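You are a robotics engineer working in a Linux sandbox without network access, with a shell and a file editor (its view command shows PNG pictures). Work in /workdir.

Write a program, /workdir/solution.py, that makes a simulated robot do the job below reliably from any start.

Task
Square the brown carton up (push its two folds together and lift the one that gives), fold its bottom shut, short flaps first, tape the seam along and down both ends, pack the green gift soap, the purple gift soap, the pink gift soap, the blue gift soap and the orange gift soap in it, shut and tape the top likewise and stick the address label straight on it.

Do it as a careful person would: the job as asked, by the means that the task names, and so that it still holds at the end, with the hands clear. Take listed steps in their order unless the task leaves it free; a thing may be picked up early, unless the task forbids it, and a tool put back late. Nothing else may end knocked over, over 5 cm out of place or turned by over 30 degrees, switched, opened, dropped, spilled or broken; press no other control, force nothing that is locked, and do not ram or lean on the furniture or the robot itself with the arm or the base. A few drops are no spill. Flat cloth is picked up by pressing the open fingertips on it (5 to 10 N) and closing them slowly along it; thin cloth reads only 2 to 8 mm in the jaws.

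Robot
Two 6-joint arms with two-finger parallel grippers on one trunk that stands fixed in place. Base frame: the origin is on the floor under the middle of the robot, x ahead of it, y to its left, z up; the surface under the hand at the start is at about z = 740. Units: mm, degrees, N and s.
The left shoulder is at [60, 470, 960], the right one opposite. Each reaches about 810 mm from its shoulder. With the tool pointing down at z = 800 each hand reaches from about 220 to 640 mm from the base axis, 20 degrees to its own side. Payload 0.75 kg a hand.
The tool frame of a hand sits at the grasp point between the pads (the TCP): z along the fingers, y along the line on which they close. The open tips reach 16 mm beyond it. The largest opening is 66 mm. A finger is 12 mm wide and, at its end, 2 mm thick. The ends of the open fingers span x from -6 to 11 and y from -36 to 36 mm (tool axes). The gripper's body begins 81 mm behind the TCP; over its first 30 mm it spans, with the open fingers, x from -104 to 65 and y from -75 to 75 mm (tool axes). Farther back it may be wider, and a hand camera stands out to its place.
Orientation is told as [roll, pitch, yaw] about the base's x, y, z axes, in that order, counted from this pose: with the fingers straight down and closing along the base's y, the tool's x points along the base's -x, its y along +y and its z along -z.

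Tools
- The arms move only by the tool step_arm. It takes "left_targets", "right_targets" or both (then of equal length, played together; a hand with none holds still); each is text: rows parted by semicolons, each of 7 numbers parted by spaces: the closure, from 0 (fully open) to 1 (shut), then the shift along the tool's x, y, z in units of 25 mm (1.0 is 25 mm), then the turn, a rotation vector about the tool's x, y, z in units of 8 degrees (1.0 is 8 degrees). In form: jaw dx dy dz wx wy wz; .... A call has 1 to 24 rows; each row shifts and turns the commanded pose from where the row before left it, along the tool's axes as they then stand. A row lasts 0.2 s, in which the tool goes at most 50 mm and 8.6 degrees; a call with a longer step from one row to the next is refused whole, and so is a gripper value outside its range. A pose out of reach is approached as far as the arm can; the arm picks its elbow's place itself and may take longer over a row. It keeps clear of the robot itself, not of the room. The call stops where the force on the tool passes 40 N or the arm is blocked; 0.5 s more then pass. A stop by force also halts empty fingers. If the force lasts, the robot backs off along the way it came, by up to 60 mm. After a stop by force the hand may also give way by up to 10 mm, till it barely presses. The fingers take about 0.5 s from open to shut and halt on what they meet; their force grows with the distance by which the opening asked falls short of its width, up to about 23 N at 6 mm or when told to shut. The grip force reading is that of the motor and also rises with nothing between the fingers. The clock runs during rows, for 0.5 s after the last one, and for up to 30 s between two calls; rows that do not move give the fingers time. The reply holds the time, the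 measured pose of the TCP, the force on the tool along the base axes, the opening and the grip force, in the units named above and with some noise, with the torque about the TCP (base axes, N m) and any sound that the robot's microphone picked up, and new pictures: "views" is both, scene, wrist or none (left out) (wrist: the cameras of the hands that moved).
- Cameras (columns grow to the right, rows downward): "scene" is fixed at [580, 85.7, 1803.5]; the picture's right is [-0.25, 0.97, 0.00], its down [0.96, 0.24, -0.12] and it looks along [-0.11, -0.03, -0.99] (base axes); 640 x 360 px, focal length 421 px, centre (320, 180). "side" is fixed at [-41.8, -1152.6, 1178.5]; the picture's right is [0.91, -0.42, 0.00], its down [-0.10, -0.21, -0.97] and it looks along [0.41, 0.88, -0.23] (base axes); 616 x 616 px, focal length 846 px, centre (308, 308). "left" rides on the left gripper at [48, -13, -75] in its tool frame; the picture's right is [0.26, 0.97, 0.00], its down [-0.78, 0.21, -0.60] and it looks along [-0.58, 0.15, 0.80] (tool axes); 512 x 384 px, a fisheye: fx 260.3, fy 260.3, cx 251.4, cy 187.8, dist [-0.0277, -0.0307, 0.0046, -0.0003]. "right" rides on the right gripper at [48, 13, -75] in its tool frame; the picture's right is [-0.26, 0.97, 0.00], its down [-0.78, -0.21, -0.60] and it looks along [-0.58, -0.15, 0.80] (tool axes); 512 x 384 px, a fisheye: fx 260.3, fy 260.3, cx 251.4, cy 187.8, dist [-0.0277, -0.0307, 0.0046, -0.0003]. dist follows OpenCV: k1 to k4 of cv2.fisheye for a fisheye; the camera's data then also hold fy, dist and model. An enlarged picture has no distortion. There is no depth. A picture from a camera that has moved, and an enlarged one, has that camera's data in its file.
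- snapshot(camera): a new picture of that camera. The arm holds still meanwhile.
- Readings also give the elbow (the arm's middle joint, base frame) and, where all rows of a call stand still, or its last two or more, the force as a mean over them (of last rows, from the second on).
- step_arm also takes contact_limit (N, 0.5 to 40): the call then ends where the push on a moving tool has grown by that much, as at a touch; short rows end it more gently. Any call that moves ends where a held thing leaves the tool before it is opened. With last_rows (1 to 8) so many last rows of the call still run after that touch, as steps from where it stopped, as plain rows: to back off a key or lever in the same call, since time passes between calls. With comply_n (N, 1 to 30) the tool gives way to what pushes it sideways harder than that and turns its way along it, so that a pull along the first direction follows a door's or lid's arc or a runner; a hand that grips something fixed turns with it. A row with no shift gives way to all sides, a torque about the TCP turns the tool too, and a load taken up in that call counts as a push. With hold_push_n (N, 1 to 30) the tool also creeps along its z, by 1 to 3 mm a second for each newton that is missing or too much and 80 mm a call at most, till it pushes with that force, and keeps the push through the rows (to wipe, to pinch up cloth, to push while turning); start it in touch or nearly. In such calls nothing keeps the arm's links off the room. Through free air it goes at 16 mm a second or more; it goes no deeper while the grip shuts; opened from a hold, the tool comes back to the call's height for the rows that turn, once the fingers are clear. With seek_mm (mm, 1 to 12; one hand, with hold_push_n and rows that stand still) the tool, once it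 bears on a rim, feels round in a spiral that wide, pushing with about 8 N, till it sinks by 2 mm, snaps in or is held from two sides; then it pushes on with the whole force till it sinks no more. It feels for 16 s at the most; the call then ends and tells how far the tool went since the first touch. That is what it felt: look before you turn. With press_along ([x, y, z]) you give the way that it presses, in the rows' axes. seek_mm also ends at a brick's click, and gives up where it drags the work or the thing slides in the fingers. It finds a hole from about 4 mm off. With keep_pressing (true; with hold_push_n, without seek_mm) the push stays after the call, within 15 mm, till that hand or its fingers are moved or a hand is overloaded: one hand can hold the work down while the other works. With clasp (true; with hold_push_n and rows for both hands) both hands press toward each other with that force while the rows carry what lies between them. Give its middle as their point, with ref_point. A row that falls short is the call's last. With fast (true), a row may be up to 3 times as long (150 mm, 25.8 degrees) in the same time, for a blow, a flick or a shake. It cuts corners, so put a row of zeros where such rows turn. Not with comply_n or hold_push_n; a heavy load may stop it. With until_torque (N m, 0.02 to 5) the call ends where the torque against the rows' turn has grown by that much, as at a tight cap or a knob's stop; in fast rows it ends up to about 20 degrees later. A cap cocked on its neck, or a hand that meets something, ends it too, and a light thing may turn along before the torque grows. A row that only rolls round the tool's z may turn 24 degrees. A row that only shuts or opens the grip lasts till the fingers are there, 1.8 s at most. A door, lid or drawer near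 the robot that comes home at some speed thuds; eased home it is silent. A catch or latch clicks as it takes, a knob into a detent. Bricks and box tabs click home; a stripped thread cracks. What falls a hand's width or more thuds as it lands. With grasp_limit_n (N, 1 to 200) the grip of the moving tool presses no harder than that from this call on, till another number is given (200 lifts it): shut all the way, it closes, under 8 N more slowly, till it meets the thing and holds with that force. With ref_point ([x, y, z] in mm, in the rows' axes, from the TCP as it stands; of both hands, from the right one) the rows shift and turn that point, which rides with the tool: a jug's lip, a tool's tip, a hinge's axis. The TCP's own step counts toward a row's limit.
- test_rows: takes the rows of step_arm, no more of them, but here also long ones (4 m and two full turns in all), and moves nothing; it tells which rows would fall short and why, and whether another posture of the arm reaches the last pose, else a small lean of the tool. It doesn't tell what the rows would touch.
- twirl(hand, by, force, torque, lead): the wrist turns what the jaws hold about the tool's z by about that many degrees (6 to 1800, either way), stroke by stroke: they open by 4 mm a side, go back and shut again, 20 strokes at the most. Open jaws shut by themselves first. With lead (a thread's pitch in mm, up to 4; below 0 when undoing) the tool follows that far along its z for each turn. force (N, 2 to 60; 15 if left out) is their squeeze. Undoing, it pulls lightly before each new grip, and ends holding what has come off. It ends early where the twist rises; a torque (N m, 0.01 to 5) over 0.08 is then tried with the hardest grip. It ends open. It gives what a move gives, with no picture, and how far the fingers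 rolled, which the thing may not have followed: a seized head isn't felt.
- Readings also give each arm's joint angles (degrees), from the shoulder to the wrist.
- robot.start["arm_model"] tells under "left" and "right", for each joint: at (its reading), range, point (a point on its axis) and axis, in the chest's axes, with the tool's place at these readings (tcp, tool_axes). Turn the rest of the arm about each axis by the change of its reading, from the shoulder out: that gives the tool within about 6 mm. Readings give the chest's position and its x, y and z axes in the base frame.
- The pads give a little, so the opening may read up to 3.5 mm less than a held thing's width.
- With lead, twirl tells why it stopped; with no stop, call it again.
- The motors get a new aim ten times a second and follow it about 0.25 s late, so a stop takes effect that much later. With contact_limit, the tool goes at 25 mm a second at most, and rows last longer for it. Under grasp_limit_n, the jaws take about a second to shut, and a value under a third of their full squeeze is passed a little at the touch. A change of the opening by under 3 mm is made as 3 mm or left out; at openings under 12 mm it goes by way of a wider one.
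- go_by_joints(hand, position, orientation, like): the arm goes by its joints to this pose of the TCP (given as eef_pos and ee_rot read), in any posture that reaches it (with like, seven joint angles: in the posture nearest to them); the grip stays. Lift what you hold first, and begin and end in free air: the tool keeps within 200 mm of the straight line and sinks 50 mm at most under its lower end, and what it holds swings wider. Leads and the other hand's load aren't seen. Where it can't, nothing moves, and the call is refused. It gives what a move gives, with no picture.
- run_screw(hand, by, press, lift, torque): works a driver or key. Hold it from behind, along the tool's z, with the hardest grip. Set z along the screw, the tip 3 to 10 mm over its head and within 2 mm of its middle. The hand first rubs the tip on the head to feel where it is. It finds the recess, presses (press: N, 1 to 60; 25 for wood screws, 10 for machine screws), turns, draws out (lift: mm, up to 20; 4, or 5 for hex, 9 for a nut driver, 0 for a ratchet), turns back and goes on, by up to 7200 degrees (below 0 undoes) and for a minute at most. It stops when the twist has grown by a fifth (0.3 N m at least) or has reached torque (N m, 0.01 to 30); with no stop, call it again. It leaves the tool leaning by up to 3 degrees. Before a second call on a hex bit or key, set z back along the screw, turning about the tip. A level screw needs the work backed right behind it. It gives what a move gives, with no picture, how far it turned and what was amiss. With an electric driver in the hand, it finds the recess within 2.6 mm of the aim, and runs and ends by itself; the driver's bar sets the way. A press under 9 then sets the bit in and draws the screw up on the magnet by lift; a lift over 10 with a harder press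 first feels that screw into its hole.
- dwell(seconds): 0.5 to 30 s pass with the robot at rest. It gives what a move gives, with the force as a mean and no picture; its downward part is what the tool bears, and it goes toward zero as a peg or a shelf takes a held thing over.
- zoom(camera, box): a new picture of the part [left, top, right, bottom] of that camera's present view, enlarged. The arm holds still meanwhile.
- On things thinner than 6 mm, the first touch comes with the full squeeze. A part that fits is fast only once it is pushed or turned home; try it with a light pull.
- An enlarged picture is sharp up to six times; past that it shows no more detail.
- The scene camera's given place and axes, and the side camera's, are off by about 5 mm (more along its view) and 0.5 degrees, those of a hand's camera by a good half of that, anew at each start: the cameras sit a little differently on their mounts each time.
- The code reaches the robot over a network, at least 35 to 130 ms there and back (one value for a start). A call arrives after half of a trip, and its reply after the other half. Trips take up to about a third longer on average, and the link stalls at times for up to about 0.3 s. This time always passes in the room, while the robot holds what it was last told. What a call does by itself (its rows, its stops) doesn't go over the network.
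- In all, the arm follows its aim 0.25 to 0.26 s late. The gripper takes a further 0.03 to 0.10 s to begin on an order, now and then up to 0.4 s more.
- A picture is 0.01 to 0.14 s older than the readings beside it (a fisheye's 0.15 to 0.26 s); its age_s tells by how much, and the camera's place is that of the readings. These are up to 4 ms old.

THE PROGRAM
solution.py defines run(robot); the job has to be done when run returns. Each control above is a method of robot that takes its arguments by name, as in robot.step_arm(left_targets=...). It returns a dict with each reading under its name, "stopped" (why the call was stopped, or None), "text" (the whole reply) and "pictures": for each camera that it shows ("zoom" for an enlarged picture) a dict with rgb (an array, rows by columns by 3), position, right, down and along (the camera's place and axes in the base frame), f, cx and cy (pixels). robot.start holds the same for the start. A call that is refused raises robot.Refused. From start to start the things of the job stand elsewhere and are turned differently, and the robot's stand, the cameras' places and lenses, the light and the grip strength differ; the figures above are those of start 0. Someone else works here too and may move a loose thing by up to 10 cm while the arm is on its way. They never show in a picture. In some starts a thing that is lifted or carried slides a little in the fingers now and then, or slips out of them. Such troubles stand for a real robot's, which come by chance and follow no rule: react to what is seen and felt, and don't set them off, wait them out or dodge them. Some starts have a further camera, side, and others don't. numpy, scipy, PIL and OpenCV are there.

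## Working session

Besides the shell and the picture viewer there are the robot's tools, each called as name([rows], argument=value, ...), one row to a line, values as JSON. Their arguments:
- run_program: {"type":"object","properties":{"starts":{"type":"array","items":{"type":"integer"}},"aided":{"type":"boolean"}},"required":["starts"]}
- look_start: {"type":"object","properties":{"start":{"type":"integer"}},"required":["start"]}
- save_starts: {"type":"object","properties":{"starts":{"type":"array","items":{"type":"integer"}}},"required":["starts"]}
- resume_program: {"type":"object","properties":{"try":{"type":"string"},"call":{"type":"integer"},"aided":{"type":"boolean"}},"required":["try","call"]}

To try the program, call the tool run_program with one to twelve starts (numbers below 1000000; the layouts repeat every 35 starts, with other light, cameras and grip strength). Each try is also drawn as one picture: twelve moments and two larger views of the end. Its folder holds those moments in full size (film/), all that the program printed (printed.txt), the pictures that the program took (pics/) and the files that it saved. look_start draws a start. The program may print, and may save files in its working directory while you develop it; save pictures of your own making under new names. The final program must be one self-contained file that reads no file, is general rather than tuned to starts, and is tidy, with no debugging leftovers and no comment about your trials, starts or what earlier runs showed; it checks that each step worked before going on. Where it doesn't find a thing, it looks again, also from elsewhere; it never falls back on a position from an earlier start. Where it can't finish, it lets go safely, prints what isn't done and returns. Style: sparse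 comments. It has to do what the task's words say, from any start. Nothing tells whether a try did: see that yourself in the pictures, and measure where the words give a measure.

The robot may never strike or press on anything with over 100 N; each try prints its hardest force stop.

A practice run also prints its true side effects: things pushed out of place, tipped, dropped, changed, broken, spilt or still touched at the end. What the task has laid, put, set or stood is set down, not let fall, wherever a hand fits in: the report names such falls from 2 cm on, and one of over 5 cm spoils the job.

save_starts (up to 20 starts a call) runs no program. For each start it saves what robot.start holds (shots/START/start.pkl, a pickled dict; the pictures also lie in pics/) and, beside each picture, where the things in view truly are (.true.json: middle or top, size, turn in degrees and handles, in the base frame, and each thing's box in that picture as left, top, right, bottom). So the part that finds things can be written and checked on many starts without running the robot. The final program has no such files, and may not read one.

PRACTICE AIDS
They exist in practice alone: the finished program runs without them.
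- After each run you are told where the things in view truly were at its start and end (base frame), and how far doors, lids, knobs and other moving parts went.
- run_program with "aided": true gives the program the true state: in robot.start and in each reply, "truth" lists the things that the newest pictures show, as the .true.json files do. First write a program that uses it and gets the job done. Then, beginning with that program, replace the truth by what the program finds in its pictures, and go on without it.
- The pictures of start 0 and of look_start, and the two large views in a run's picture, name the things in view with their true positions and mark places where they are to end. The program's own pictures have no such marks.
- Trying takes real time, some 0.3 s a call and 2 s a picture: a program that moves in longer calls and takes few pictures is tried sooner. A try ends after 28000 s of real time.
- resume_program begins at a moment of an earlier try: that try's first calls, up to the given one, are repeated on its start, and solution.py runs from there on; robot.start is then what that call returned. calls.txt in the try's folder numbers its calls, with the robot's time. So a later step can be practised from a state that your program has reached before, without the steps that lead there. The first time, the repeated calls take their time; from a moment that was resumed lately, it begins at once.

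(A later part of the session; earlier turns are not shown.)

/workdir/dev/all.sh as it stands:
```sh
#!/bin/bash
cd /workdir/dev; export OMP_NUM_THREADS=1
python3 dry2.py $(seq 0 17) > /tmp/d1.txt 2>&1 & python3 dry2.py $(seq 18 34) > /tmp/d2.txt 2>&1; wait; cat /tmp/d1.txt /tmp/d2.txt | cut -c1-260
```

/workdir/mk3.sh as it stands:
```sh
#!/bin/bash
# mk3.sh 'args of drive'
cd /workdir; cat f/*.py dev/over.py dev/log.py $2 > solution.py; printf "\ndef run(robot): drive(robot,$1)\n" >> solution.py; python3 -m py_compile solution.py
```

```bash
cd /workdir && ./mk3.sh "" && timeout 560 dev/all.sh | tail -80
```

```text
0 t1103  | | near lift_fold21 fold_short_21 run_tape28 hold_short_23 fold_top25 lay_label6 
1 t1120 take_label.r:deck-6 lay_label.r:deck-18 | | near lift_fold21 fold_short_25 run_tape28 hold_short_23 fold_top25 lay_label10 
2 t1080 lay_label.r:deck-4 | | near lift_fold21 fold_short_21 run_tape28 hold_short_23 fold_top25 lay_label8 
3 t1074 pin.l:deck-13 unpin.l:deck-1 lay_label.r:deck-1 | | near lift_fold21 fold_short_21 run_tape28 hold_short_23 fold_top25 lay_label9 
4 t1076  | | near lift_fold21 fold_short_21 run_tape28 hold_short_23 fold_top25 lay_label9 
5 t1084  | | near lift_fold21 fold_short_21 run_tape28 hold_short_23 fold_top25 lay_label6 
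6 t1103  | | near lift_fold21 run_tape28 hold_short_23 fold_top25 lay_label6 
7 t1064  | | near lift_fold22 fold_short_21 run_tape28 hold_short_23 fold_top25 lay_label9 
8 t1072  | | near lift_fold21 fold_short_21 run_tape28 hold_short_23 fold_top25 lay_label9 
9 t1090  | | near lift_fold21 fold_short_23 run_tape28 hold_short_23 fold_top25 lay_label6 
10 t1108 lay_label.r:deck-7 | | near lift_fold22 fold_short_27 run_tape28 hold_short_23 fold_top25 lay_label7 
11 t1079  | | near lift_fold21 fold_short_21 run_tape28 hold_short_23 fold_top25 lay_label6 
12 t1106 lay_label.r:deck-7 | | near lift_fold21 fold_short_27 run_tape28 hold_short_23 fold_top25 lay_label7 
13 t1109 lay_label.r:deck-7 | | near lift_fold21 fold_short_27 run_tape28 hold_short_23 fold_top25 lay_label7 
14 t1082  | | near lift_fold21 fold_short_21 run_tape28 hold_short_23 fold_top25 lay_label6 
15 t1106 pin.l:deck-5 lay_label.r:deck-23 | | near lift_fold21 fold_short_25 run_tape28 hold_short_23 fold_top25 lay_label10 
16 t1071 pin.l:deck-5 take_label.r:deck-1 lay_label.r:deck-15 | | near lift_fold21 fold_short_21 run_tape28 hold_short_23 fold_top25 lay_label11 
17 t1069  | | near lift_fold21 fold_short_21 run_tape28 hold_short_23 fold_top25 lay_label9 
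18 t1080 take_label.r:deck-4 lay_label.r:deck-5 | | near lift_fold21 fold_short_21 run_tape28 hold_short_23 fold_top25 lay_label8 
19 t1068  | | near lift_fold21 fold_short_19 run_tape29 hold_short_23 fold_top25 lay_label6 
20 t1079 lay_label.r:deck-4 | | near lift_fold21 fold_short_21 run_tape28 hold_short_23 fold_top25 lay_label8 
21 t1080 lay_label.r:deck-1 | | near lift_fold21 fold_short_21 run_tape28 hold_short_23 fold_top25 lay_label9 
22 t1080  | | near lift_fold21 fold_short_21 run_tape28 hold_short_23 fold_top25 lay_label6 
23 t1074  | | near lift_fold21 fold_short_21 run_tape28 hold_short_23 fold_top25 lay_label9 
24 t1079 take_label.r:deck-17 lay_label.r:deck-6 | | near lift_fold21 fold_short_21 run_tape28 hold_short_23 fold_top25 lay_label10 
25 t1075 pin.l:deck-5 lay_label.r:deck-16 | | near lift_fold21 fold_short_21 run_tape28 hold_short_23 fold_top25 lay_label11 
26 t1074  | | near lift_fold22 fold_short_20 run_tape28 hold_short_23 fold_top25 lay_label10 
27 t1105 pin.l:deck-13 unpin.l:deck-1 lay_label.r:deck-23 | | near lift_fold21 fold_short_25 run_tape28 hold_short_23 fold_top25 lay_label10 
28 t1111 .r:m2 put_gun.r:m1 clasp.r:m2 take_label.r:m2 | | near lift_fold23 run_tape28 hold_short_23 fold_top25 lay_label6 
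29 t1105 pin.l:deck-29 unpin.l:deck-17 take_label.r:deck-13 lay_label.r:deck-23 | | near lift_fold21 fold_short_25 run_tape28 hold_short_23 fold_top25 lay_label10 
30 t1081 pin.l:deck-5 lay_label.r:deck-19 | | near lift_fold21 fold_short_21 run_tape28 hold_short_23 fold_top25 lay_label11 
31 t1074 pack.l:card-25 | | near lift_fold21 fold_short_21 run_tape28 hold_short_23 fold_top25 lay_label9 
32 t1094 pin.l:deck-9 take_label.r:deck-12 lay_label.r:deck-17 | | near lift_fold21 fold_short_21 run_tape28 hold_short_23 fold_top25 lay_label11 
33 t1071  | | near lift_fold21 fold_short_17 hold_short_23 fold_top25 lay_label6 
34 t1113 pin.l:deck-5 lay_label.r:deck-4 | | near lift_fold21 fold_short_21 run_tape28 hold_short_23 fold_top25 lay_label8 
```

```bash
cd /workdir && cat f/*.py > solution.py && python3 -m py_compile solution.py && mkdir -p bak/135 && cp -r f solution.py bak/135/ && wc solution.py && grep -n "truth\|open(\|import " solution.py
```

```text
 1931 11144 92945 solution.py
6:import re
7:from contextlib import suppress
8:from itertools import product, zip_longest
9:from typing import NamedTuple
11:import cv2
12:import numpy as np
13:from scipy.optimize import least_squares, linear_sum_assignment
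14:from scipy.spatial.transform import Rotation
```

run_program(starts=[132,136,139,123,125,127,113,121,129,131,135,204])

```text
start 132: the program ran to its end; ended at 1465 s after 876 calls; force stops 0; side effects: none; picture: runs/135_start132/film.png
truly, at the start (base frame, mm): brown carton middle [356.0, -56.0, 742.0], turned -88.0 degrees; green gift soap middle [308.0, 305.0, 764.0], turned -93.0 degrees; brown carton inside top [317.0, -57.0, 818.0], turned -88.0 degrees; purple gift soap middle [296.0, 196.0, 764.0], turned -100.0 degrees; pink gift soap middle [393.0, 296.0, 764.0], turned -98.0 degrees; blue gift soap middle [380.0, 186.0, 764.0], turned -91.0 degrees; orange gift soap middle [471.0, 231.0, 764.0], turned -94.0 degrees; address label middle [335.0, -521.0, 824.0], turned -90.0 degrees; brown carton back wall middle [361.0, -205.0, 751.0], turned to 178.0 degrees (shut 90.0, open 0.0); brown carton left wall middle [355.0, -21.0, 748.0], turned to 2.0 degrees (shut 90.0, open 0.0); brown carton front bottom flap middle [273.0, -58.0, 742.0], turned to 0.0 degrees (shut 90.0, open 0.0); brown carton back bottom flap middle [278.0, -208.0, 751.0], turned to 0.0 degrees (shut 90.0, open 0.0); brown carton left bottom flap middle [275.0, -23.0, 748.0], turned to 0.0 degrees (shut 90.0, open 0.0); brown carton front top flap middle [440.0, -53.0, 742.0], turned to 0.0 degrees (shut 90.0, open 0.0); brown carton back top flap middle [445.0, -203.0, 751.0], turned to 0.0 degrees (shut 90.0, open 0.0); brown carton left top flap middle [435.0, -18.0, 748.0], turned to 0.0 degrees (shut 90.0, open 0.0)
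truly, at the end (base frame, mm): brown carton middle [327.0, -162.0, 787.0], turned 140.0 degrees; green gift soap middle [414.0, -158.0, 762.0], turned -125.0 degrees; brown carton inside top [376.0, -104.0, 748.0], turned 140.0 degrees; purple gift soap middle [312.0, -72.0, 762.0], turned -126.0 degrees; pink gift soap middle [362.0, -119.0, 758.0], turned -130.0 degrees; blue gift soap middle [405.0, -146.0, 792.0], turned -130.0 degrees; orange gift soap middle [320.0, -82.0, 792.0], turned -123.0 degrees; address label middle [354.0, -127.0, 835.0], turned -131.0 degrees; label feeder middle [361.0, -521.0, 786.0], turned -90.0 degrees
truly, parts that move: brown carton back wall turns from 90 (shut) to 0 (open) degrees: 178 at the start, 45 to 178 on the way, 91.7 at the end; brown carton left wall turns from 90 (shut) to 0 (open) degrees: 2 at the start, 2 to 135 on the way, 88.3 at the end; brown carton front bottom flap turns from 90 (shut) to 0 (open) degrees: 0 at the start, -5.1 to 90.3 on the way, 90 at the end; brown carton back bottom flap turns from 90 (shut) to 0 (open) degrees: 0 at the start, -1.7 to 90.3 on the way, 90 at the end; brown carton left bottom flap turns from 90 (shut) to 0 (open) degrees: 0 at the start, 0 to 150.8 on the way, 89.7 at the end; brown carton front top flap turns from 90 (shut) to 0 (open) degrees: 0 at the start, -54.6 to 90.3 on the way, 90.3 at the end; brown carton back top flap turns from 90 (shut) to 0 (open) degrees: 0 at the start, -59.9 to 90.3 on the way, 90.2 at the end; brown carton left top flap turns from 90 (shut) to 0 (open) degrees: 0 at the start, -0.2 to 105.6 on the way, 90 at the end
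The carton is packed, taped and labelled.

start 136: the program ran to its end; ended at 1421 s after 851 calls; force stops 0; side effects: none; picture: runs/135_start136/film.png
truly, at the start (base frame, mm): brown carton middle [412.0, 133.0, 742.0], turned -71.0 degrees; green gift soap middle [567.0, 324.0, 764.0], turned 6.0 degrees; brown carton inside top [375.0, 121.0, 818.0], turned -71.0 degrees; purple gift soap middle [677.0, 331.0, 764.0], turned -1.0 degrees; pink gift soap middle [562.0, 409.0, 764.0], turned 1.0 degrees; blue gift soap middle [672.0, 416.0, 764.0], turned 8.0 degrees; orange gift soap middle [612.0, 497.0, 764.0], turned 5.0 degrees; address label middle [385.0, -371.0, 824.0], turned -90.0 degrees; brown carton back bottom flap middle [381.0, -36.0, 751.0], turned to 0.0 degrees (shut 90.0, open 0.0); brown carton right bottom flap middle [397.0, -67.0, 744.0], turned to -0.0 degrees (shut 90.0, open 0.0); brown carton back wall middle [461.0, -8.0, 751.0], turned to 178.0 degrees (shut 90.0, open 0.0); brown carton right wall middle [472.0, -42.0, 744.0], turned to 2.0 degrees (shut 90.0, open 0.0); brown carton front bottom flap middle [333.0, 106.0, 742.0], turned to 0.0 degrees (shut 90.0, open 0.0); brown carton left bottom flap middle [325.0, 141.0, 748.0], turned to 0.0 degrees (shut 90.0, open 0.0); brown carton back top flap middle [540.0, 19.0, 751.0], turned to 0.0 degrees (shut 90.0, open 0.0); brown carton left wall middle [401.0, 167.0, 748.0], turned to 2.0 degrees (shut 90.0, open 0.0)
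truly, at the end (base frame, mm): brown carton middle [357.0, -95.0, 787.0], turned 142.0 degrees; green gift soap middle [443.0, -98.0, 762.0], turned -131.0 degrees; brown carton inside top [404.0, -35.0, 748.0], turned 142.0 degrees; purple gift soap middle [343.0, -10.0, 762.0], turned -129.0 degrees; pink gift soap middle [388.0, -56.0, 758.0], turned -128.0 degrees; blue gift soap middle [436.0, -85.0, 792.0], turned -120.0 degrees; orange gift soap middle [347.0, -18.0, 792.0], turned -129.0 degrees; address label middle [379.0, -59.0, 835.0], turned -130.0 degrees
truly, parts that move: brown carton back bottom flap turns from 90 (shut) to 0 (open) degrees: 0 at the start, -2.3 to 90.4 on the way, 90 at the end; brown carton right bottom flap turns from 90 (shut) to 0 (open) degrees: -0 at the start, -0.1 to 154.3 on the way, 89.7 at the end; brown carton back wall turns from 90 (shut) to 0 (open) degrees: 178 at the start, 45.6 to 178 on the way, 91.4 at the end; brown carton right wall turns from 90 (shut) to 0 (open) degrees: 2 at the start, 2 to 134.4 on the way, 88.6 at the end; brown carton front bottom flap turns from 90 (shut) to 0 (open) degrees: 0 at the start, -1.4 to 90.4 on the way, 90 at the end; brown carton left bottom flap turns from 90 (shut) to 0 (open) degrees: 0 at the start, 0 to 147.7 on the way, 89.7 at the end; brown carton back top flap turns from 90 (shut) to 0 (open) degrees: 0 at the start, -58.2 to 90.3 on the way, 90.2 at the end; brown carton left wall turns from 90 (shut) to 0 (open) degrees: 2 at the start, 2 to 134.4 on the way, 88.6 at the end
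The carton is packed, taped and labelled.

start 139: the program ran to its end; ended at 1414 s after 830 calls; force stops 0; side effects: none; picture: runs/135_start139/film.png
truly, at the start (base frame, mm): brown carton middle [422.0, 12.0, 743.0], turned -82.0 degrees; green gift soap middle [340.0, 246.0, 764.0], turned 12.0 degrees; brown carton inside top [383.0, 8.0, 820.0], turned -82.0 degrees; purple gift soap middle [449.0, 264.0, 764.0], turned 5.0 degrees; pink gift soap middle [326.0, 330.0, 764.0], turned 7.0 degrees; blue gift soap middle [435.0, 348.0, 764.0], turned 14.0 degrees; orange gift soap middle [367.0, 423.0, 764.0], turned 11.0 degrees; address label middle [365.0, -435.0, 824.0], turned -91.0 degrees; brown carton left bottom flap middle [338.0, 36.0, 749.0], turned to 0.0 degrees (shut 90.0, open 0.0); brown carton front bottom flap middle [339.0, 0.0, 743.0], turned to -0.0 degrees (shut 90.0, open 0.0); soap board middle [381.0, 339.0, 744.0], turned 9.0 degrees; brown carton back bottom flap middle [361.0, -148.0, 754.0], turned to 0.0 degrees (shut 90.0, open 0.0); brown carton left wall middle [417.0, 47.0, 749.0], turned to 2.0 degrees (shut 90.0, open 0.0); brown carton right bottom flap middle [370.0, -182.0, 748.0], turned to 0.4 degrees (shut 90.0, open 0.0); brown carton back wall middle [444.0, -136.0, 754.0], turned to 178.0 degrees (shut 90.0, open 0.0); brown carton left top flap middle [496.0, 59.0, 749.0], turned to 0.1 degrees (shut 90.0, open 0.0)
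truly, at the end (base frame, mm): brown carton middle [337.0, -143.0, 787.0], turned 142.0 degrees; green gift soap middle [423.0, -144.0, 762.0], turned 51.0 degrees; brown carton inside top [384.0, -83.0, 748.0], turned 142.0 degrees; purple gift soap middle [317.0, -60.0, 762.0], turned 55.0 degrees; pink gift soap middle [372.0, -100.0, 758.0], turned 52.0 degrees; blue gift soap middle [415.0, -132.0, 792.0], turned 52.0 degrees; orange gift soap middle [329.0, -65.0, 792.0], turned 54.0 degrees; address label middle [366.0, -110.0, 835.0], turned -128.0 degrees
truly, parts that move: brown carton left bottom flap turns from 90 (shut) to 0 (open) degrees: 0 at the start, 0 to 152.5 on the way, 89.7 at the end; brown carton front bottom flap turns from 90 (shut) to 0 (open) degrees: -0 at the start, -5.4 to 90.4 on the way, 90 at the end; brown carton back bottom flap turns from 90 (shut) to 0 (open) degrees: 0 at the start, -3.9 to 90.4 on the way, 90 at the end; brown carton left wall turns from 90 (shut) to 0 (open) degrees: 2 at the start, 2 to 135 on the way, 89.2 at the end; brown carton right bottom flap turns from 90 (shut) to 0 (open) degrees: 0.4 at the start, 0.4 to 144.8 on the way, 89.7 at the end; brown carton back wall turns from 90 (shut) to 0 (open) degrees: 178 at the start, 45 to 178 on the way, 90.8 at the end; brown carton left top flap turns from 90 (shut) to 0 (open) degrees: 0.1 at the start, -0.2 to 105.7 on the way, 90 at the end; brown carton back top flap turns from 90 (shut) to 0 (open) degrees: 0 at the start, -59.8 to 90.3 on the way, 90.2 at the end
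The carton is packed, taped and labelled.

start 123: the program ran to its end; ended at 1477 s after 846 calls; force stops 0; side effects: none; picture: runs/135_start123/film.png
truly, at the start (base frame, mm): brown carton middle [345.0, 71.0, 742.0], turned -87.0 degrees; green gift soap middle [391.0, 398.0, 764.0], turned -86.0 degrees; brown carton inside top [306.0, 69.0, 818.0], turned -87.0 degrees; purple gift soap middle [393.0, 288.0, 764.0], turned -93.0 degrees; pink gift soap middle [476.0, 399.0, 764.0], turned -91.0 degrees; blue gift soap middle [478.0, 289.0, 764.0], turned -84.0 degrees; orange gift soap middle [562.0, 345.0, 764.0], turned -87.0 degrees; address label middle [331.0, -425.0, 824.0], turned -93.0 degrees; brown carton back bottom flap middle [270.0, -83.0, 751.0], turned to 0.0 degrees (shut 90.0, open 0.0); brown carton back wall middle [353.0, -78.0, 751.0], turned to 178.0 degrees (shut 90.0, open 0.0); brown carton front bottom flap middle [262.0, 67.0, 742.0], turned to 0.0 degrees (shut 90.0, open 0.0); brown carton left bottom flap middle [264.0, 102.0, 748.0], turned to 0.0 degrees (shut 90.0, open 0.0); brown carton left wall middle [344.0, 106.0, 748.0], turned to 2.0 degrees (shut 90.0, open 0.0); soap board middle [477.0, 344.0, 744.0], turned -89.0 degrees; brown carton back top flap middle [437.0, -74.0, 751.0], turned to 0.0 degrees (shut 90.0, open 0.0); brown carton front top flap middle [429.0, 76.0, 742.0], turned to 0.0 degrees (shut 90.0, open 0.0)
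truly, at the end (base frame, mm): brown carton middle [330.0, -147.0, 787.0], turned 140.0 degrees; green gift soap middle [413.0, -149.0, 762.0], turned -132.0 degrees; brown carton inside top [379.0, -88.0, 748.0], turned 140.0 degrees; purple gift soap middle [311.0, -63.0, 762.0], turned -129.0 degrees; pink gift soap middle [363.0, -106.0, 758.0], turned -130.0 degrees; blue gift soap middle [406.0, -139.0, 792.0], turned -130.0 degrees; orange gift soap middle [322.0, -70.0, 792.0], turned -129.0 degrees; address label middle [355.0, -110.0, 835.0], turned -129.0 degrees
truly, parts that move: brown carton back bottom flap turns from 90 (shut) to 0 (open) degrees: 0 at the start, -3 to 90.4 on the way, 90 at the end; brown carton back wall turns from 90 (shut) to 0 (open) degrees: 178 at the start, 45 to 178 on the way, 91.3 at the end; brown carton front bottom flap turns from 90 (shut) to 0 (open) degrees: 0 at the start, -6.4 to 90.5 on the way, 90 at the end; brown carton left bottom flap turns from 90 (shut) to 0 (open) degrees: 0 at the start, 0 to 156 on the way, 89.7 at the end; brown carton left wall turns from 90 (shut) to 0 (open) degrees: 2 at the start, 2 to 135 on the way, 88.7 at the end; brown carton back top flap turns from 90 (shut) to 0 (open) degrees: 0 at the start, -61 to 90.3 on the way, 90.2 at the end; brown carton front top flap turns from 90 (shut) to 0 (open) degrees: 0 at the start, -55.2 to 90.3 on the way, 90.3 at the end; brown carton left top flap turns from 90 (shut) to 0 (open) degrees: 0 at the start, 0 to 105.7 on the way, 89.9 at the end
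The carton is packed, taped and labelled.

start 125: the program ran to its end; ended at 1415 s after 822 calls; force stops 0; side effects: none; picture: runs/135_start125/film.png
truly, at the start (base frame, mm): green gift soap middle [615.0, 306.0, 764.0], turned 100.0 degrees; brown carton inside top [438.0, 70.0, 818.0], turned -85.0 degrees; purple gift soap middle [602.0, 415.0, 764.0], turned 93.0 degrees; pink gift soap middle [531.0, 296.0, 764.0], turned 95.0 degrees; blue gift soap middle [518.0, 405.0, 764.0], turned 102.0 degrees; orange gift soap middle [440.0, 340.0, 764.0], turned 99.0 degrees; address label middle [371.0, -438.0, 824.0], turned -89.0 degrees; brown carton back bottom flap middle [408.0, -83.0, 751.0], turned to 0.0 degrees (shut 90.0, open 0.0); brown carton right bottom flap middle [415.0, -118.0, 744.0], turned to -0.0 degrees (shut 90.0, open 0.0); brown carton back wall middle [491.0, -76.0, 751.0], turned to 178.0 degrees (shut 90.0, open 0.0); brown carton front bottom flap middle [394.0, 66.0, 742.0], turned to 0.0 degrees (shut 90.0, open 0.0); brown carton left bottom flap middle [395.0, 101.0, 748.0], turned to 0.0 degrees (shut 90.0, open 0.0); brown carton right wall middle [494.0, -111.0, 744.0], turned to 2.0 degrees (shut 90.0, open 0.0); brown carton left wall middle [474.0, 108.0, 748.0], turned to 2.0 degrees (shut 90.0, open 0.0); brown carton back top flap middle [575.0, -68.0, 751.0], turned to 0.0 degrees (shut 90.0, open 0.0); soap board middle [524.0, 350.0, 744.0], turned 97.0 degrees
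truly, at the end (base frame, mm): brown carton middle [355.0, -138.0, 787.0], turned 141.0 degrees; green gift soap middle [440.0, -137.0, 762.0], turned 51.0 degrees; brown carton inside top [403.0, -78.0, 748.0], turned 141.0 degrees; purple gift soap middle [343.0, -56.0, 762.0], turned 50.0 degrees; pink gift soap middle [391.0, -98.0, 758.0], turned 51.0 degrees; blue gift soap middle [439.0, -128.0, 792.0], turned 57.0 degrees; orange gift soap middle [346.0, -65.0, 792.0], turned 48.0 degrees; address label middle [384.0, -106.0, 835.0], turned -127.0 degrees; label feeder middle [398.0, -437.0, 786.0], turned -89.0 degrees
truly, parts that move: brown carton back bottom flap turns from 90 (shut) to 0 (open) degrees: 0 at the start, -1.8 to 90.3 on the way, 90 at the end; brown carton right bottom flap turns from 90 (shut) to 0 (open) degrees: -0 at the start, -0 to 155.2 on the way, 89.7 at the end; brown carton back wall turns from 90 (shut) to 0 (open) degrees: 178 at the start, 45 to 178 on the way, 88.4 at the end; brown carton front bottom flap turns from 90 (shut) to 0 (open) degrees: 0 at the start, -4.9 to 90.3 on the way, 90 at the end; brown carton left bottom flap turns from 90 (shut) to 0 (open) degrees: 0 at the start, 0 to 144.3 on the way, 89.7 at the end; brown carton right wall turns from 90 (shut) to 0 (open) degrees: 2 at the start, 2 to 135 on the way, 91.6 at the end; brown carton left wall turns from 90 (shut) to 0 (open) degrees: 2 at the start, 2 to 135 on the way, 91.6 at the end; brown carton back top flap turns from 90 (shut) to 0 (open) degrees: 0 at the start, -59 to 90.3 on the way, 90.2 at the end
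The carton is packed, taped and labelled.

start 127: the program ran to its end; ended at 1020 s after 583 calls; force stops 0; side effects: none; picture: runs/135_start127/film.png
truly, at the start (base frame, mm): brown carton middle [441.0, 105.0, 742.0], turned -68.0 degrees; green gift soap middle [533.0, 450.0, 764.0], turned -75.0 degrees; brown carton inside top [404.0, 90.0, 818.0], turned -68.0 degrees; purple gift soap middle [557.0, 342.0, 764.0], turned -82.0 degrees; pink gift soap middle [616.0, 468.0, 764.0], turned -80.0 degrees; blue gift soap middle [640.0, 360.0, 764.0], turned -73.0 degrees; orange gift soap middle [711.0, 432.0, 764.0], turned -76.0 degrees; address label middle [419.0, -387.0, 824.0], turned -90.0 degrees; brown carton front bottom flap middle [363.0, 73.0, 742.0], turned to 0.0 degrees (shut 90.0, open 0.0); brown carton left bottom flap middle [353.0, 107.0, 748.0], turned to 0.0 degrees (shut 90.0, open 0.0); brown carton back bottom flap middle [420.0, -66.0, 751.0], turned to 0.0 degrees (shut 90.0, open 0.0); brown carton left wall middle [427.0, 137.0, 748.0], turned to 2.0 degrees (shut 90.0, open 0.0); brown carton right bottom flap middle [437.0, -97.0, 744.0], turned to -0.0 degrees (shut 90.0, open 0.0); brown carton back wall middle [498.0, -34.0, 751.0], turned to 178.0 degrees (shut 90.0, open 0.0); brown carton right wall middle [511.0, -67.0, 744.0], turned to 2.0 degrees (shut 90.0, open 0.0); brown carton left top flap middle [501.0, 168.0, 748.0], turned to 0.0 degrees (shut 90.0, open 0.0)
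truly, at the end (base frame, mm): brown carton middle [409.0, -45.0, 787.0], turned 178.0 degrees; green gift soap middle [479.0, 11.0, 762.0], turned -91.0 degrees; brown carton inside top [412.0, 32.0, 748.0], turned 178.0 degrees; purple gift soap middle [344.0, 16.0, 762.0], turned -90.0 degrees; pink gift soap middle [409.0, 12.0, 759.0], turned -93.0 degrees; blue gift soap middle [469.0, 10.0, 792.0], turned -99.0 degrees; orange gift soap middle [727.0, 434.0, 764.0], turned -67.0 degrees; address label middle [419.0, -387.0, 824.0], turned -90.0 degrees
truly, parts that move: brown carton front bottom flap turns from 90 (shut) to 0 (open) degrees: 0 at the start, -4.5 to 90.4 on the way, 90.2 at the end; brown carton left bottom flap turns from 90 (shut) to 0 (open) degrees: 0 at the start, 0 to 156 on the way, 89.9 at the end; brown carton back bottom flap turns from 90 (shut) to 0 (open) degrees: 0 at the start, -2.1 to 90.4 on the way, 90.2 at the end; brown carton left wall turns from 90 (shut) to 0 (open) degrees: 2 at the start, 2 to 135 on the way, 87.4 at the end; brown carton right bottom flap turns from 90 (shut) to 0 (open) degrees: -0 at the start, -0 to 148.2 on the way, 89.9 at the end; brown carton back wall turns from 90 (shut) to 0 (open) degrees: 178 at the start, 45 to 178 on the way, 92.6 at the end; brown carton right wall turns from 90 (shut) to 0 (open) degrees: 2 at the start, 2 to 135 on the way, 87.4 at the end; brown carton left top flap turns from 90 (shut) to 0 (open) degrees: 0 at the start, 0 to 1.3 on the way, 1.3 at the end
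Stopped, as something is in the left hand's way. Not done: pack the orange soap; spread its flaps; move it back; fold the top; tape the top; stick the label on

start 113: the program ran to its end; ended at 1401 s after 820 calls; force stops 0; side effects: none; picture: runs/135_start113/film.png
truly, at the start (base frame, mm): brown carton middle [486.0, 84.0, 742.0], turned -88.0 degrees; green gift soap middle [355.0, 440.0, 764.0], turned -98.0 degrees; brown carton inside top [446.0, 82.0, 818.0], turned -88.0 degrees; purple gift soap middle [334.0, 332.0, 764.0], turned -105.0 degrees; pink gift soap middle [438.0, 424.0, 764.0], turned -103.0 degrees; blue gift soap middle [418.0, 316.0, 764.0], turned -96.0 degrees; orange gift soap middle [511.0, 354.0, 764.0], turned -99.0 degrees; address label middle [390.0, -383.0, 824.0], turned -90.0 degrees; soap board middle [428.0, 370.0, 744.0], turned -101.0 degrees; label feeder middle [416.0, -383.0, 786.0], turned -90.0 degrees; tape board middle [471.0, -317.0, 744.0], turned -90.0 degrees; brown carton left bottom flap middle [404.0, 116.0, 748.0], turned to 0.0 degrees (shut 90.0, open 0.0); brown carton left wall middle [484.0, 119.0, 748.0], turned to 2.0 degrees (shut 90.0, open 0.0); red tape gun middle [479.0, -257.0, 778.0], turned 0.0 degrees; brown carton left top flap middle [564.0, 123.0, 748.0], turned to 0.0 degrees (shut 90.0, open 0.0); brown carton front bottom flap middle [402.0, 81.0, 742.0], turned to 0.0 degrees (shut 90.0, open 0.0)
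truly, at the end (base frame, mm): brown carton middle [342.0, -117.0, 787.0], turned 141.0 degrees; green gift soap middle [423.0, -117.0, 762.0], turned -127.0 degrees; brown carton inside top [391.0, -57.0, 748.0], turned 141.0 degrees; purple gift soap middle [320.0, -36.0, 762.0], turned -124.0 degrees; pink gift soap middle [374.0, -75.0, 758.0], turned -128.0 degrees; blue gift soap middle [414.0, -110.0, 792.0], turned -128.0 degrees; orange gift soap middle [334.0, -40.0, 792.0], turned -128.0 degrees; address label middle [367.0, -79.0, 835.0], turned -130.0 degrees
truly, parts that move: brown carton left bottom flap turns from 90 (shut) to 0 (open) degrees: 0 at the start, 0 to 155.4 on the way, 89.7 at the end; brown carton left wall turns from 90 (shut) to 0 (open) degrees: 2 at the start, 2 to 135 on the way, 88.2 at the end; brown carton left top flap turns from 90 (shut) to 0 (open) degrees: 0 at the start, 0 to 105.7 on the way, 89.9 at the end; brown carton front bottom flap turns from 90 (shut) to 0 (open) degrees: 0 at the start, -4.2 to 90.4 on the way, 90 at the end; brown carton front top flap turns from 90 (shut) to 0 (open) degrees: 0 at the start, -55.2 to 90.3 on the way, 90.3 at the end; brown carton back wall turns from 90 (shut) to 0 (open) degrees: 178 at the start, 45 to 178 on the way, 91.8 at the end; brown carton back bottom flap turns from 90 (shut) to 0 (open) degrees: 0 at the start, -1.6 to 90.4 on the way, 90 at the end; brown carton right bottom flap turns from 90 (shut) to 0 (open) degrees: -0 at the start, -0 to 143.7 on the way, 89.7 at the end
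The carton is packed, taped and labelled.

start 121: the program ran to its end; ended at 1410 s after 804 calls; force stops 0; side effects: none; picture: runs/135_start121/film.png
truly, at the start (base frame, mm): brown carton middle [411.0, 90.0, 742.0], turned -88.0 degrees; green gift soap middle [325.0, 437.0, 764.0], turned -91.0 degrees; brown carton inside top [371.0, 89.0, 818.0], turned -88.0 degrees; purple gift soap middle [316.0, 327.0, 764.0], turned -98.0 degrees; pink gift soap middle [409.0, 430.0, 764.0], turned -96.0 degrees; blue gift soap middle [401.0, 320.0, 764.0], turned -89.0 degrees; orange gift soap middle [490.0, 369.0, 764.0], turned -92.0 degrees; address label middle [327.0, -374.0, 824.0], turned -90.0 degrees; brown carton front bottom flap middle [327.0, 87.0, 742.0], turned to 0.0 degrees (shut 90.0, open 0.0); brown carton left bottom flap middle [330.0, 122.0, 748.0], turned to 0.0 degrees (shut 90.0, open 0.0); brown carton back bottom flap middle [332.0, -63.0, 751.0], turned to 0.0 degrees (shut 90.0, open 0.0); brown carton right bottom flap middle [337.0, -98.0, 744.0], turned to -0.0 degrees (shut 90.0, open 0.0); brown carton left wall middle [410.0, 125.0, 748.0], turned to 2.0 degrees (shut 90.0, open 0.0); brown carton back wall middle [416.0, -60.0, 751.0], turned to 178.0 degrees (shut 90.0, open 0.0); brown carton right wall middle [417.0, -95.0, 744.0], turned to 2.0 degrees (shut 90.0, open 0.0); brown carton front top flap middle [495.0, 92.0, 742.0], turned to 0.0 degrees (shut 90.0, open 0.0)
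truly, at the end (base frame, mm): brown carton middle [325.0, -105.0, 787.0], turned 144.0 degrees; green gift soap middle [410.0, -95.0, 762.0], turned -126.0 degrees; brown carton inside top [371.0, -43.0, 748.0], turned 144.0 degrees; purple gift soap middle [306.0, -15.0, 762.0], turned -127.0 degrees; pink gift soap middle [359.0, -56.0, 758.0], turned -125.0 degrees; blue gift soap middle [404.0, -88.0, 792.0], turned -122.0 degrees; orange gift soap middle [317.0, -21.0, 792.0], turned -130.0 degrees; address label middle [354.0, -70.0, 835.0], turned -125.0 degrees
truly, parts that move: brown carton front bottom flap turns from 90 (shut) to 0 (open) degrees: 0 at the start, -5.2 to 90.5 on the way, 90 at the end; brown carton left bottom flap turns from 90 (shut) to 0 (open) degrees: 0 at the start, -0.1 to 155.5 on the way, 89.7 at the end; brown carton back bottom flap turns from 90 (shut) to 0 (open) degrees: 0 at the start, -1.5 to 90.5 on the way, 90 at the end; brown carton right bottom flap turns from 90 (shut) to 0 (open) degrees: -0 at the start, -0 to 145.6 on the way, 89.7 at the end; brown carton left wall turns from 90 (shut) to 0 (open) degrees: 2 at the start, 2 to 135 on the way, 89.2 at the end; brown carton back wall turns from 90 (shut) to 0 (open) degrees: 178 at the start, 45 to 178 on the way, 90.8 at the end; brown carton right wall turns from 90 (shut) to 0 (open) degrees: 2 at the start, 2 to 135 on the way, 89.2 at the end; brown carton front top flap turns from 90 (shut) to 0 (open) degrees: 0 at the start, -55.2 to 90.3 on the way, 90.3 at the end
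The carton is packed, taped and labelled.

start 129: the program ran to its end; ended at 1441 s after 852 calls; force stops 0; side effects: none; picture: runs/135_start129/film.png
truly, at the start (base frame, mm): brown carton middle [362.0, 89.0, 742.0], turned -76.0 degrees; green gift soap middle [381.0, 406.0, 764.0], turned -88.0 degrees; brown carton inside top [324.0, 80.0, 818.0], turned -76.0 degrees; purple gift soap middle [379.0, 296.0, 764.0], turned -95.0 degrees; pink gift soap middle [466.0, 404.0, 764.0], turned -93.0 degrees; blue gift soap middle [464.0, 294.0, 764.0], turned -86.0 degrees; orange gift soap middle [550.0, 348.0, 764.0], turned -89.0 degrees; address label middle [318.0, -402.0, 824.0], turned -93.0 degrees; brown carton front bottom flap middle [281.0, 69.0, 742.0], turned to 0.0 degrees (shut 90.0, open 0.0); brown carton back bottom flap middle [317.0, -76.0, 751.0], turned to 0.0 degrees (shut 90.0, open 0.0); brown carton left bottom flap middle [276.0, 104.0, 748.0], turned to 0.0 degrees (shut 90.0, open 0.0); brown carton back wall middle [398.0, -56.0, 751.0], turned to 178.0 degrees (shut 90.0, open 0.0); brown carton left wall middle [354.0, 123.0, 748.0], turned to 2.0 degrees (shut 90.0, open 0.0); brown carton right bottom flap middle [329.0, -109.0, 744.0], turned to -0.0 degrees (shut 90.0, open 0.0); brown carton right wall middle [406.0, -91.0, 744.0], turned to 2.0 degrees (shut 90.0, open 0.0); brown carton front top flap middle [444.0, 109.0, 742.0], turned to 0.0 degrees (shut 90.0, open 0.0)
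truly, at the end (base frame, mm): brown carton middle [335.0, -122.0, 787.0], turned 141.0 degrees; green gift soap middle [417.0, -120.0, 762.0], turned -132.0 degrees; brown carton inside top [383.0, -62.0, 748.0], turned 141.0 degrees; purple gift soap middle [316.0, -39.0, 762.0], turned -127.0 degrees; pink gift soap middle [368.0, -80.0, 758.0], turned -129.0 degrees; blue gift soap middle [414.0, -105.0, 792.0], turned -123.0 degrees; orange gift soap middle [327.0, -45.0, 792.0], turned -127.0 degrees; address label middle [363.0, -88.0, 835.0], turned -129.0 degrees
truly, parts that move: brown carton front bottom flap turns from 90 (shut) to 0 (open) degrees: 0 at the start, -5.4 to 90.3 on the way, 90 at the end; brown carton back bottom flap turns from 90 (shut) to 0 (open) degrees: 0 at the start, -1.7 to 90.3 on the way, 90 at the end; brown carton left bottom flap turns from 90 (shut) to 0 (open) degrees: 0 at the start, 0 to 154.2 on the way, 89.7 at the end; brown carton back wall turns from 90 (shut) to 0 (open) degrees: 178 at the start, 45 to 178 on the way, 90.6 at the end; brown carton left wall turns from 90 (shut) to 0 (open) degrees: 2 at the start, 2 to 135 on the way, 89.4 at the end; brown carton right bottom flap turns from 90 (shut) to 0 (open) degrees: -0 at the start, -0 to 145.6 on the way, 89.7 at the end; brown carton right wall turns from 90 (shut) to 0 (open) degrees: 2 at the start, 2 to 135 on the way, 89.4 at the end; brown carton front top flap turns from 90 (shut) to 0 (open) degrees: 0 at the start, -55.1 to 90.3 on the way, 90.2 at the end
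The carton is packed, taped and labelled.

start 131: the program ran to its end; ended at 1998 s after 1310 calls; force stops 6, the hardest at 40 N; side effects: none; picture: runs/135_start131/film.png
truly, at the start (base frame, mm): brown carton middle [401.0, 159.0, 742.0], turned -66.0 degrees; green gift soap middle [507.0, 360.0, 764.0], turned 73.0 degrees; brown carton inside top [364.0, 143.0, 818.0], turned -66.0 degrees; purple gift soap middle [545.0, 463.0, 764.0], turned 66.0 degrees; pink gift soap middle [427.0, 389.0, 764.0], turned 68.0 degrees; blue gift soap middle [465.0, 493.0, 764.0], turned 75.0 degrees; orange gift soap middle [366.0, 470.0, 764.0], turned 72.0 degrees; address label middle [365.0, -337.0, 824.0], turned -89.0 degrees; brown carton back bottom flap middle [385.0, -12.0, 751.0], turned to 0.0 degrees (shut 90.0, open 0.0); brown carton back wall middle [461.0, 22.0, 751.0], turned to 178.0 degrees (shut 90.0, open 0.0); brown carton front bottom flap middle [324.0, 125.0, 742.0], turned to 0.0 degrees (shut 90.0, open 0.0); brown carton left bottom flap middle [313.0, 159.0, 748.0], turned to 0.0 degrees (shut 90.0, open 0.0); brown carton back top flap middle [538.0, 56.0, 751.0], turned to 0.0 degrees (shut 90.0, open 0.0); brown carton left wall middle [386.0, 191.0, 748.0], turned to 2.0 degrees (shut 90.0, open 0.0); red tape gun middle [451.0, -209.0, 778.0], turned 1.0 degrees; brown carton front top flap middle [477.0, 193.0, 742.0], turned to 0.0 degrees (shut 90.0, open 0.0)
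truly, at the end (base frame, mm): brown carton middle [353.0, -73.0, 787.0], turned 147.0 degrees; green gift soap middle [435.0, -64.0, 762.0], turned 59.0 degrees; brown carton inside top [395.0, -8.0, 748.0], turned 147.0 degrees; purple gift soap middle [316.0, 12.0, 762.0], turned 59.0 degrees; pink gift soap middle [380.0, -26.0, 758.0], turned 58.0 degrees; blue gift soap middle [422.0, -58.0, 792.0], turned 56.0 degrees; orange gift soap middle [332.0, 12.0, 792.0], turned 49.0 degrees; address label middle [365.0, -337.0, 824.0], turned -89.0 degrees
truly, parts that move: brown carton back bottom flap turns from 90 (shut) to 0 (open) degrees: 0 at the start, -2.1 to 90.4 on the way, 90 at the end; brown carton back wall turns from 90 (shut) to 0 (open) degrees: 178 at the start, 45 to 178 on the way, 92.4 at the end; brown carton front bottom flap turns from 90 (shut) to 0 (open) degrees: 0 at the start, -5.2 to 90.3 on the way, 90 at the end; brown carton left bottom flap turns from 90 (shut) to 0 (open) degrees: 0 at the start, 0 to 150.1 on the way, 89.7 at the end; brown carton back top flap turns from 90 (shut) to 0 (open) degrees: 0 at the start, -57.5 to 90.3 on the way, 90.3 at the end; brown carton left wall turns from 90 (shut) to 0 (open) degrees: 2 at the start, 2 to 135 on the way, 87.6 at the end; brown carton front top flap turns from 90 (shut) to 0 (open) degrees: 0 at the start, -52.3 to 90.3 on the way, 90.1 at the end; brown carton left top flap turns from 90 (shut) to 0 (open) degrees: 0 at the start, 0 to 105.8 on the way, 90 at the end
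Stopped, as the tape gun was not found. Not done: tape the top; stick the label on

start 135: the program ran to its end; ended at 2045 s after 1284 calls; force stops 0; side effects: none; picture: runs/135_start135/film.png
truly, at the start (base frame, mm): brown carton middle [351.0, 55.0, 742.0], turned -100.0 degrees; green gift soap middle [346.0, 420.0, 764.0], turned -103.0 degrees; brown carton inside top [312.0, 62.0, 818.0], turned -100.0 degrees; purple gift soap middle [316.0, 314.0, 764.0], turned -110.0 degrees; pink gift soap middle [428.0, 397.0, 764.0], turned -108.0 degrees; blue gift soap middle [397.0, 291.0, 764.0], turned -101.0 degrees; orange gift soap middle [494.0, 321.0, 764.0], turned -104.0 degrees; address label middle [329.0, -418.0, 824.0], turned -88.0 degrees; brown carton front bottom flap middle [268.0, 70.0, 742.0], turned to 0.0 degrees (shut 90.0, open 0.0); brown carton left bottom flap middle [278.0, 104.0, 748.0], turned to 0.0 degrees (shut 90.0, open 0.0); brown carton left wall middle [357.0, 90.0, 748.0], turned to 2.0 degrees (shut 90.0, open 0.0); brown carton back bottom flap middle [242.0, -78.0, 751.0], turned to 0.0 degrees (shut 90.0, open 0.0); brown carton back wall middle [325.0, -92.0, 751.0], turned to 178.0 degrees (shut 90.0, open 0.0); brown carton front top flap middle [433.0, 41.0, 742.0], turned to 0.0 degrees (shut 90.0, open 0.0); brown carton left top flap middle [436.0, 76.0, 748.0], turned to 0.0 degrees (shut 90.0, open 0.0); brown carton back top flap middle [408.0, -107.0, 751.0], turned to 0.0 degrees (shut 90.0, open 0.0)
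truly, at the end (base frame, mm): brown carton middle [339.0, -137.0, 787.0], turned 143.0 degrees; green gift soap middle [425.0, -128.0, 762.0], turned -126.0 degrees; brown carton inside top [386.0, -76.0, 748.0], turned 143.0 degrees; purple gift soap middle [336.0, -35.0, 762.0], turned -129.0 degrees; pink gift soap middle [373.0, -91.0, 758.0], turned -127.0 degrees; blue gift soap middle [417.0, -120.0, 792.0], turned -126.0 degrees; orange gift soap middle [333.0, -55.0, 792.0], turned -127.0 degrees; address label middle [365.0, -101.0, 835.0], turned -127.0 degrees
truly, parts that move: brown carton front bottom flap turns from 90 (shut) to 0 (open) degrees: 0 at the start, -4.5 to 90.4 on the way, 90 at the end; brown carton left bottom flap turns from 90 (shut) to 0 (open) degrees: 0 at the start, 0 to 155.4 on the way, 89.7 at the end; brown carton left wall turns from 90 (shut) to 0 (open) degrees: 2 at the start, 2 to 135 on the way, 88.5 at the end; brown carton back bottom flap turns from 90 (shut) to 0 (open) degrees: 0 at the start, -1.6 to 90.4 on the way, 90 at the end; brown carton back wall turns from 90 (shut) to 0 (open) degrees: 178 at the start, 45 to 178 on the way, 91.5 at the end; brown carton front top flap turns from 90 (shut) to 0 (open) degrees: 0 at the start, -52.2 to 90.3 on the way, 90.1 at the end; brown carton left top flap turns from 90 (shut) to 0 (open) degrees: 0 at the start, 0 to 105.6 on the way, 89.9 at the end; brown carton back top flap turns from 90 (shut) to 0 (open) degrees: 0 at the start, -57.3 to 90.3 on the way, 90.2 at the end
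The carton is packed, taped and labelled.

start 204: the program ran to its end; ended at 1699 s after 991 calls; force stops 0; side effects: parcel label is still touched; picture: runs/135_start204/film.png
truly, at the start (base frame, mm): brown carton middle [423.0, -14.0, 742.0], turned -90.0 degrees; green gift soap middle [287.0, 333.0, 764.0], turned -88.0 degrees; brown carton inside top [384.0, -14.0, 818.0], turned -90.0 degrees; purple gift soap middle [285.0, 223.0, 764.0], turned -95.0 degrees; pink gift soap middle [372.0, 331.0, 764.0], turned -93.0 degrees; blue gift soap middle [370.0, 221.0, 764.0], turned -86.0 degrees; orange gift soap middle [456.0, 275.0, 764.0], turned -89.0 degrees; address label middle [318.0, -480.0, 824.0], turned -91.0 degrees; soap board middle [371.0, 276.0, 744.0], turned -91.0 degrees; brown carton front bottom flap middle [339.0, -14.0, 742.0], turned to 0.0 degrees (shut 90.0, open 0.0); brown carton left bottom flap middle [343.0, 21.0, 748.0], turned to 0.0 degrees (shut 90.0, open 0.0); brown carton back bottom flap middle [340.0, -164.0, 751.0], turned to 0.0 degrees (shut 90.0, open 0.0); brown carton left wall middle [423.0, 21.0, 748.0], turned to 2.0 degrees (shut 90.0, open 0.0); brown carton back wall middle [423.0, -164.0, 751.0], turned to 178.0 degrees (shut 90.0, open 0.0); brown carton left top flap middle [503.0, 21.0, 748.0], turned to 0.0 degrees (shut 90.0, open 0.0); brown carton front top flap middle [507.0, -14.0, 742.0], turned to 0.0 degrees (shut 90.0, open 0.0)
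truly, at the end (base frame, mm): brown carton middle [321.0, -173.0, 787.0], turned 138.0 degrees; green gift soap middle [403.0, -176.0, 762.0], turned -134.0 degrees; brown carton inside top [373.0, -116.0, 748.0], turned 138.0 degrees; purple gift soap middle [309.0, -91.0, 762.0], turned -134.0 degrees; pink gift soap middle [356.0, -135.0, 758.0], turned -134.0 degrees; blue gift soap middle [397.0, -170.0, 792.0], turned -134.0 degrees; orange gift soap middle [317.0, -96.0, 792.0], turned -136.0 degrees; address label middle [38.0, -767.0, 1355.0], turned 76.0 degrees
truly, parts that move: brown carton front bottom flap turns from 90 (shut) to 0 (open) degrees: 0 at the start, -5 to 90.3 on the way, 90 at the end; brown carton left bottom flap turns from 90 (shut) to 0 (open) degrees: 0 at the start, 0 to 150.6 on the way, 89.7 at the end; brown carton back bottom flap turns from 90 (shut) to 0 (open) degrees: 0 at the start, -2.8 to 90.3 on the way, 90 at the end; brown carton left wall turns from 90 (shut) to 0 (open) degrees: 2 at the start, 2 to 135 on the way, 89.2 at the end; brown carton back wall turns from 90 (shut) to 0 (open) degrees: 178 at the start, 45 to 178 on the way, 90.8 at the end; brown carton left top flap turns from 90 (shut) to 0 (open) degrees: 0 at the start, 0 to 103.8 on the way, 90 at the end; brown carton front top flap turns from 90 (shut) to 0 (open) degrees: 0 at the start, -52.4 to 90.3 on the way, 90.1 at the end; brown carton back top flap turns from 90 (shut) to 0 (open) degrees: 0 at the start, -56.2 to 90.3 on the way, 90.3 at the end
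Stopped, as the label is not in the jaws. Not done: stick the label on
```

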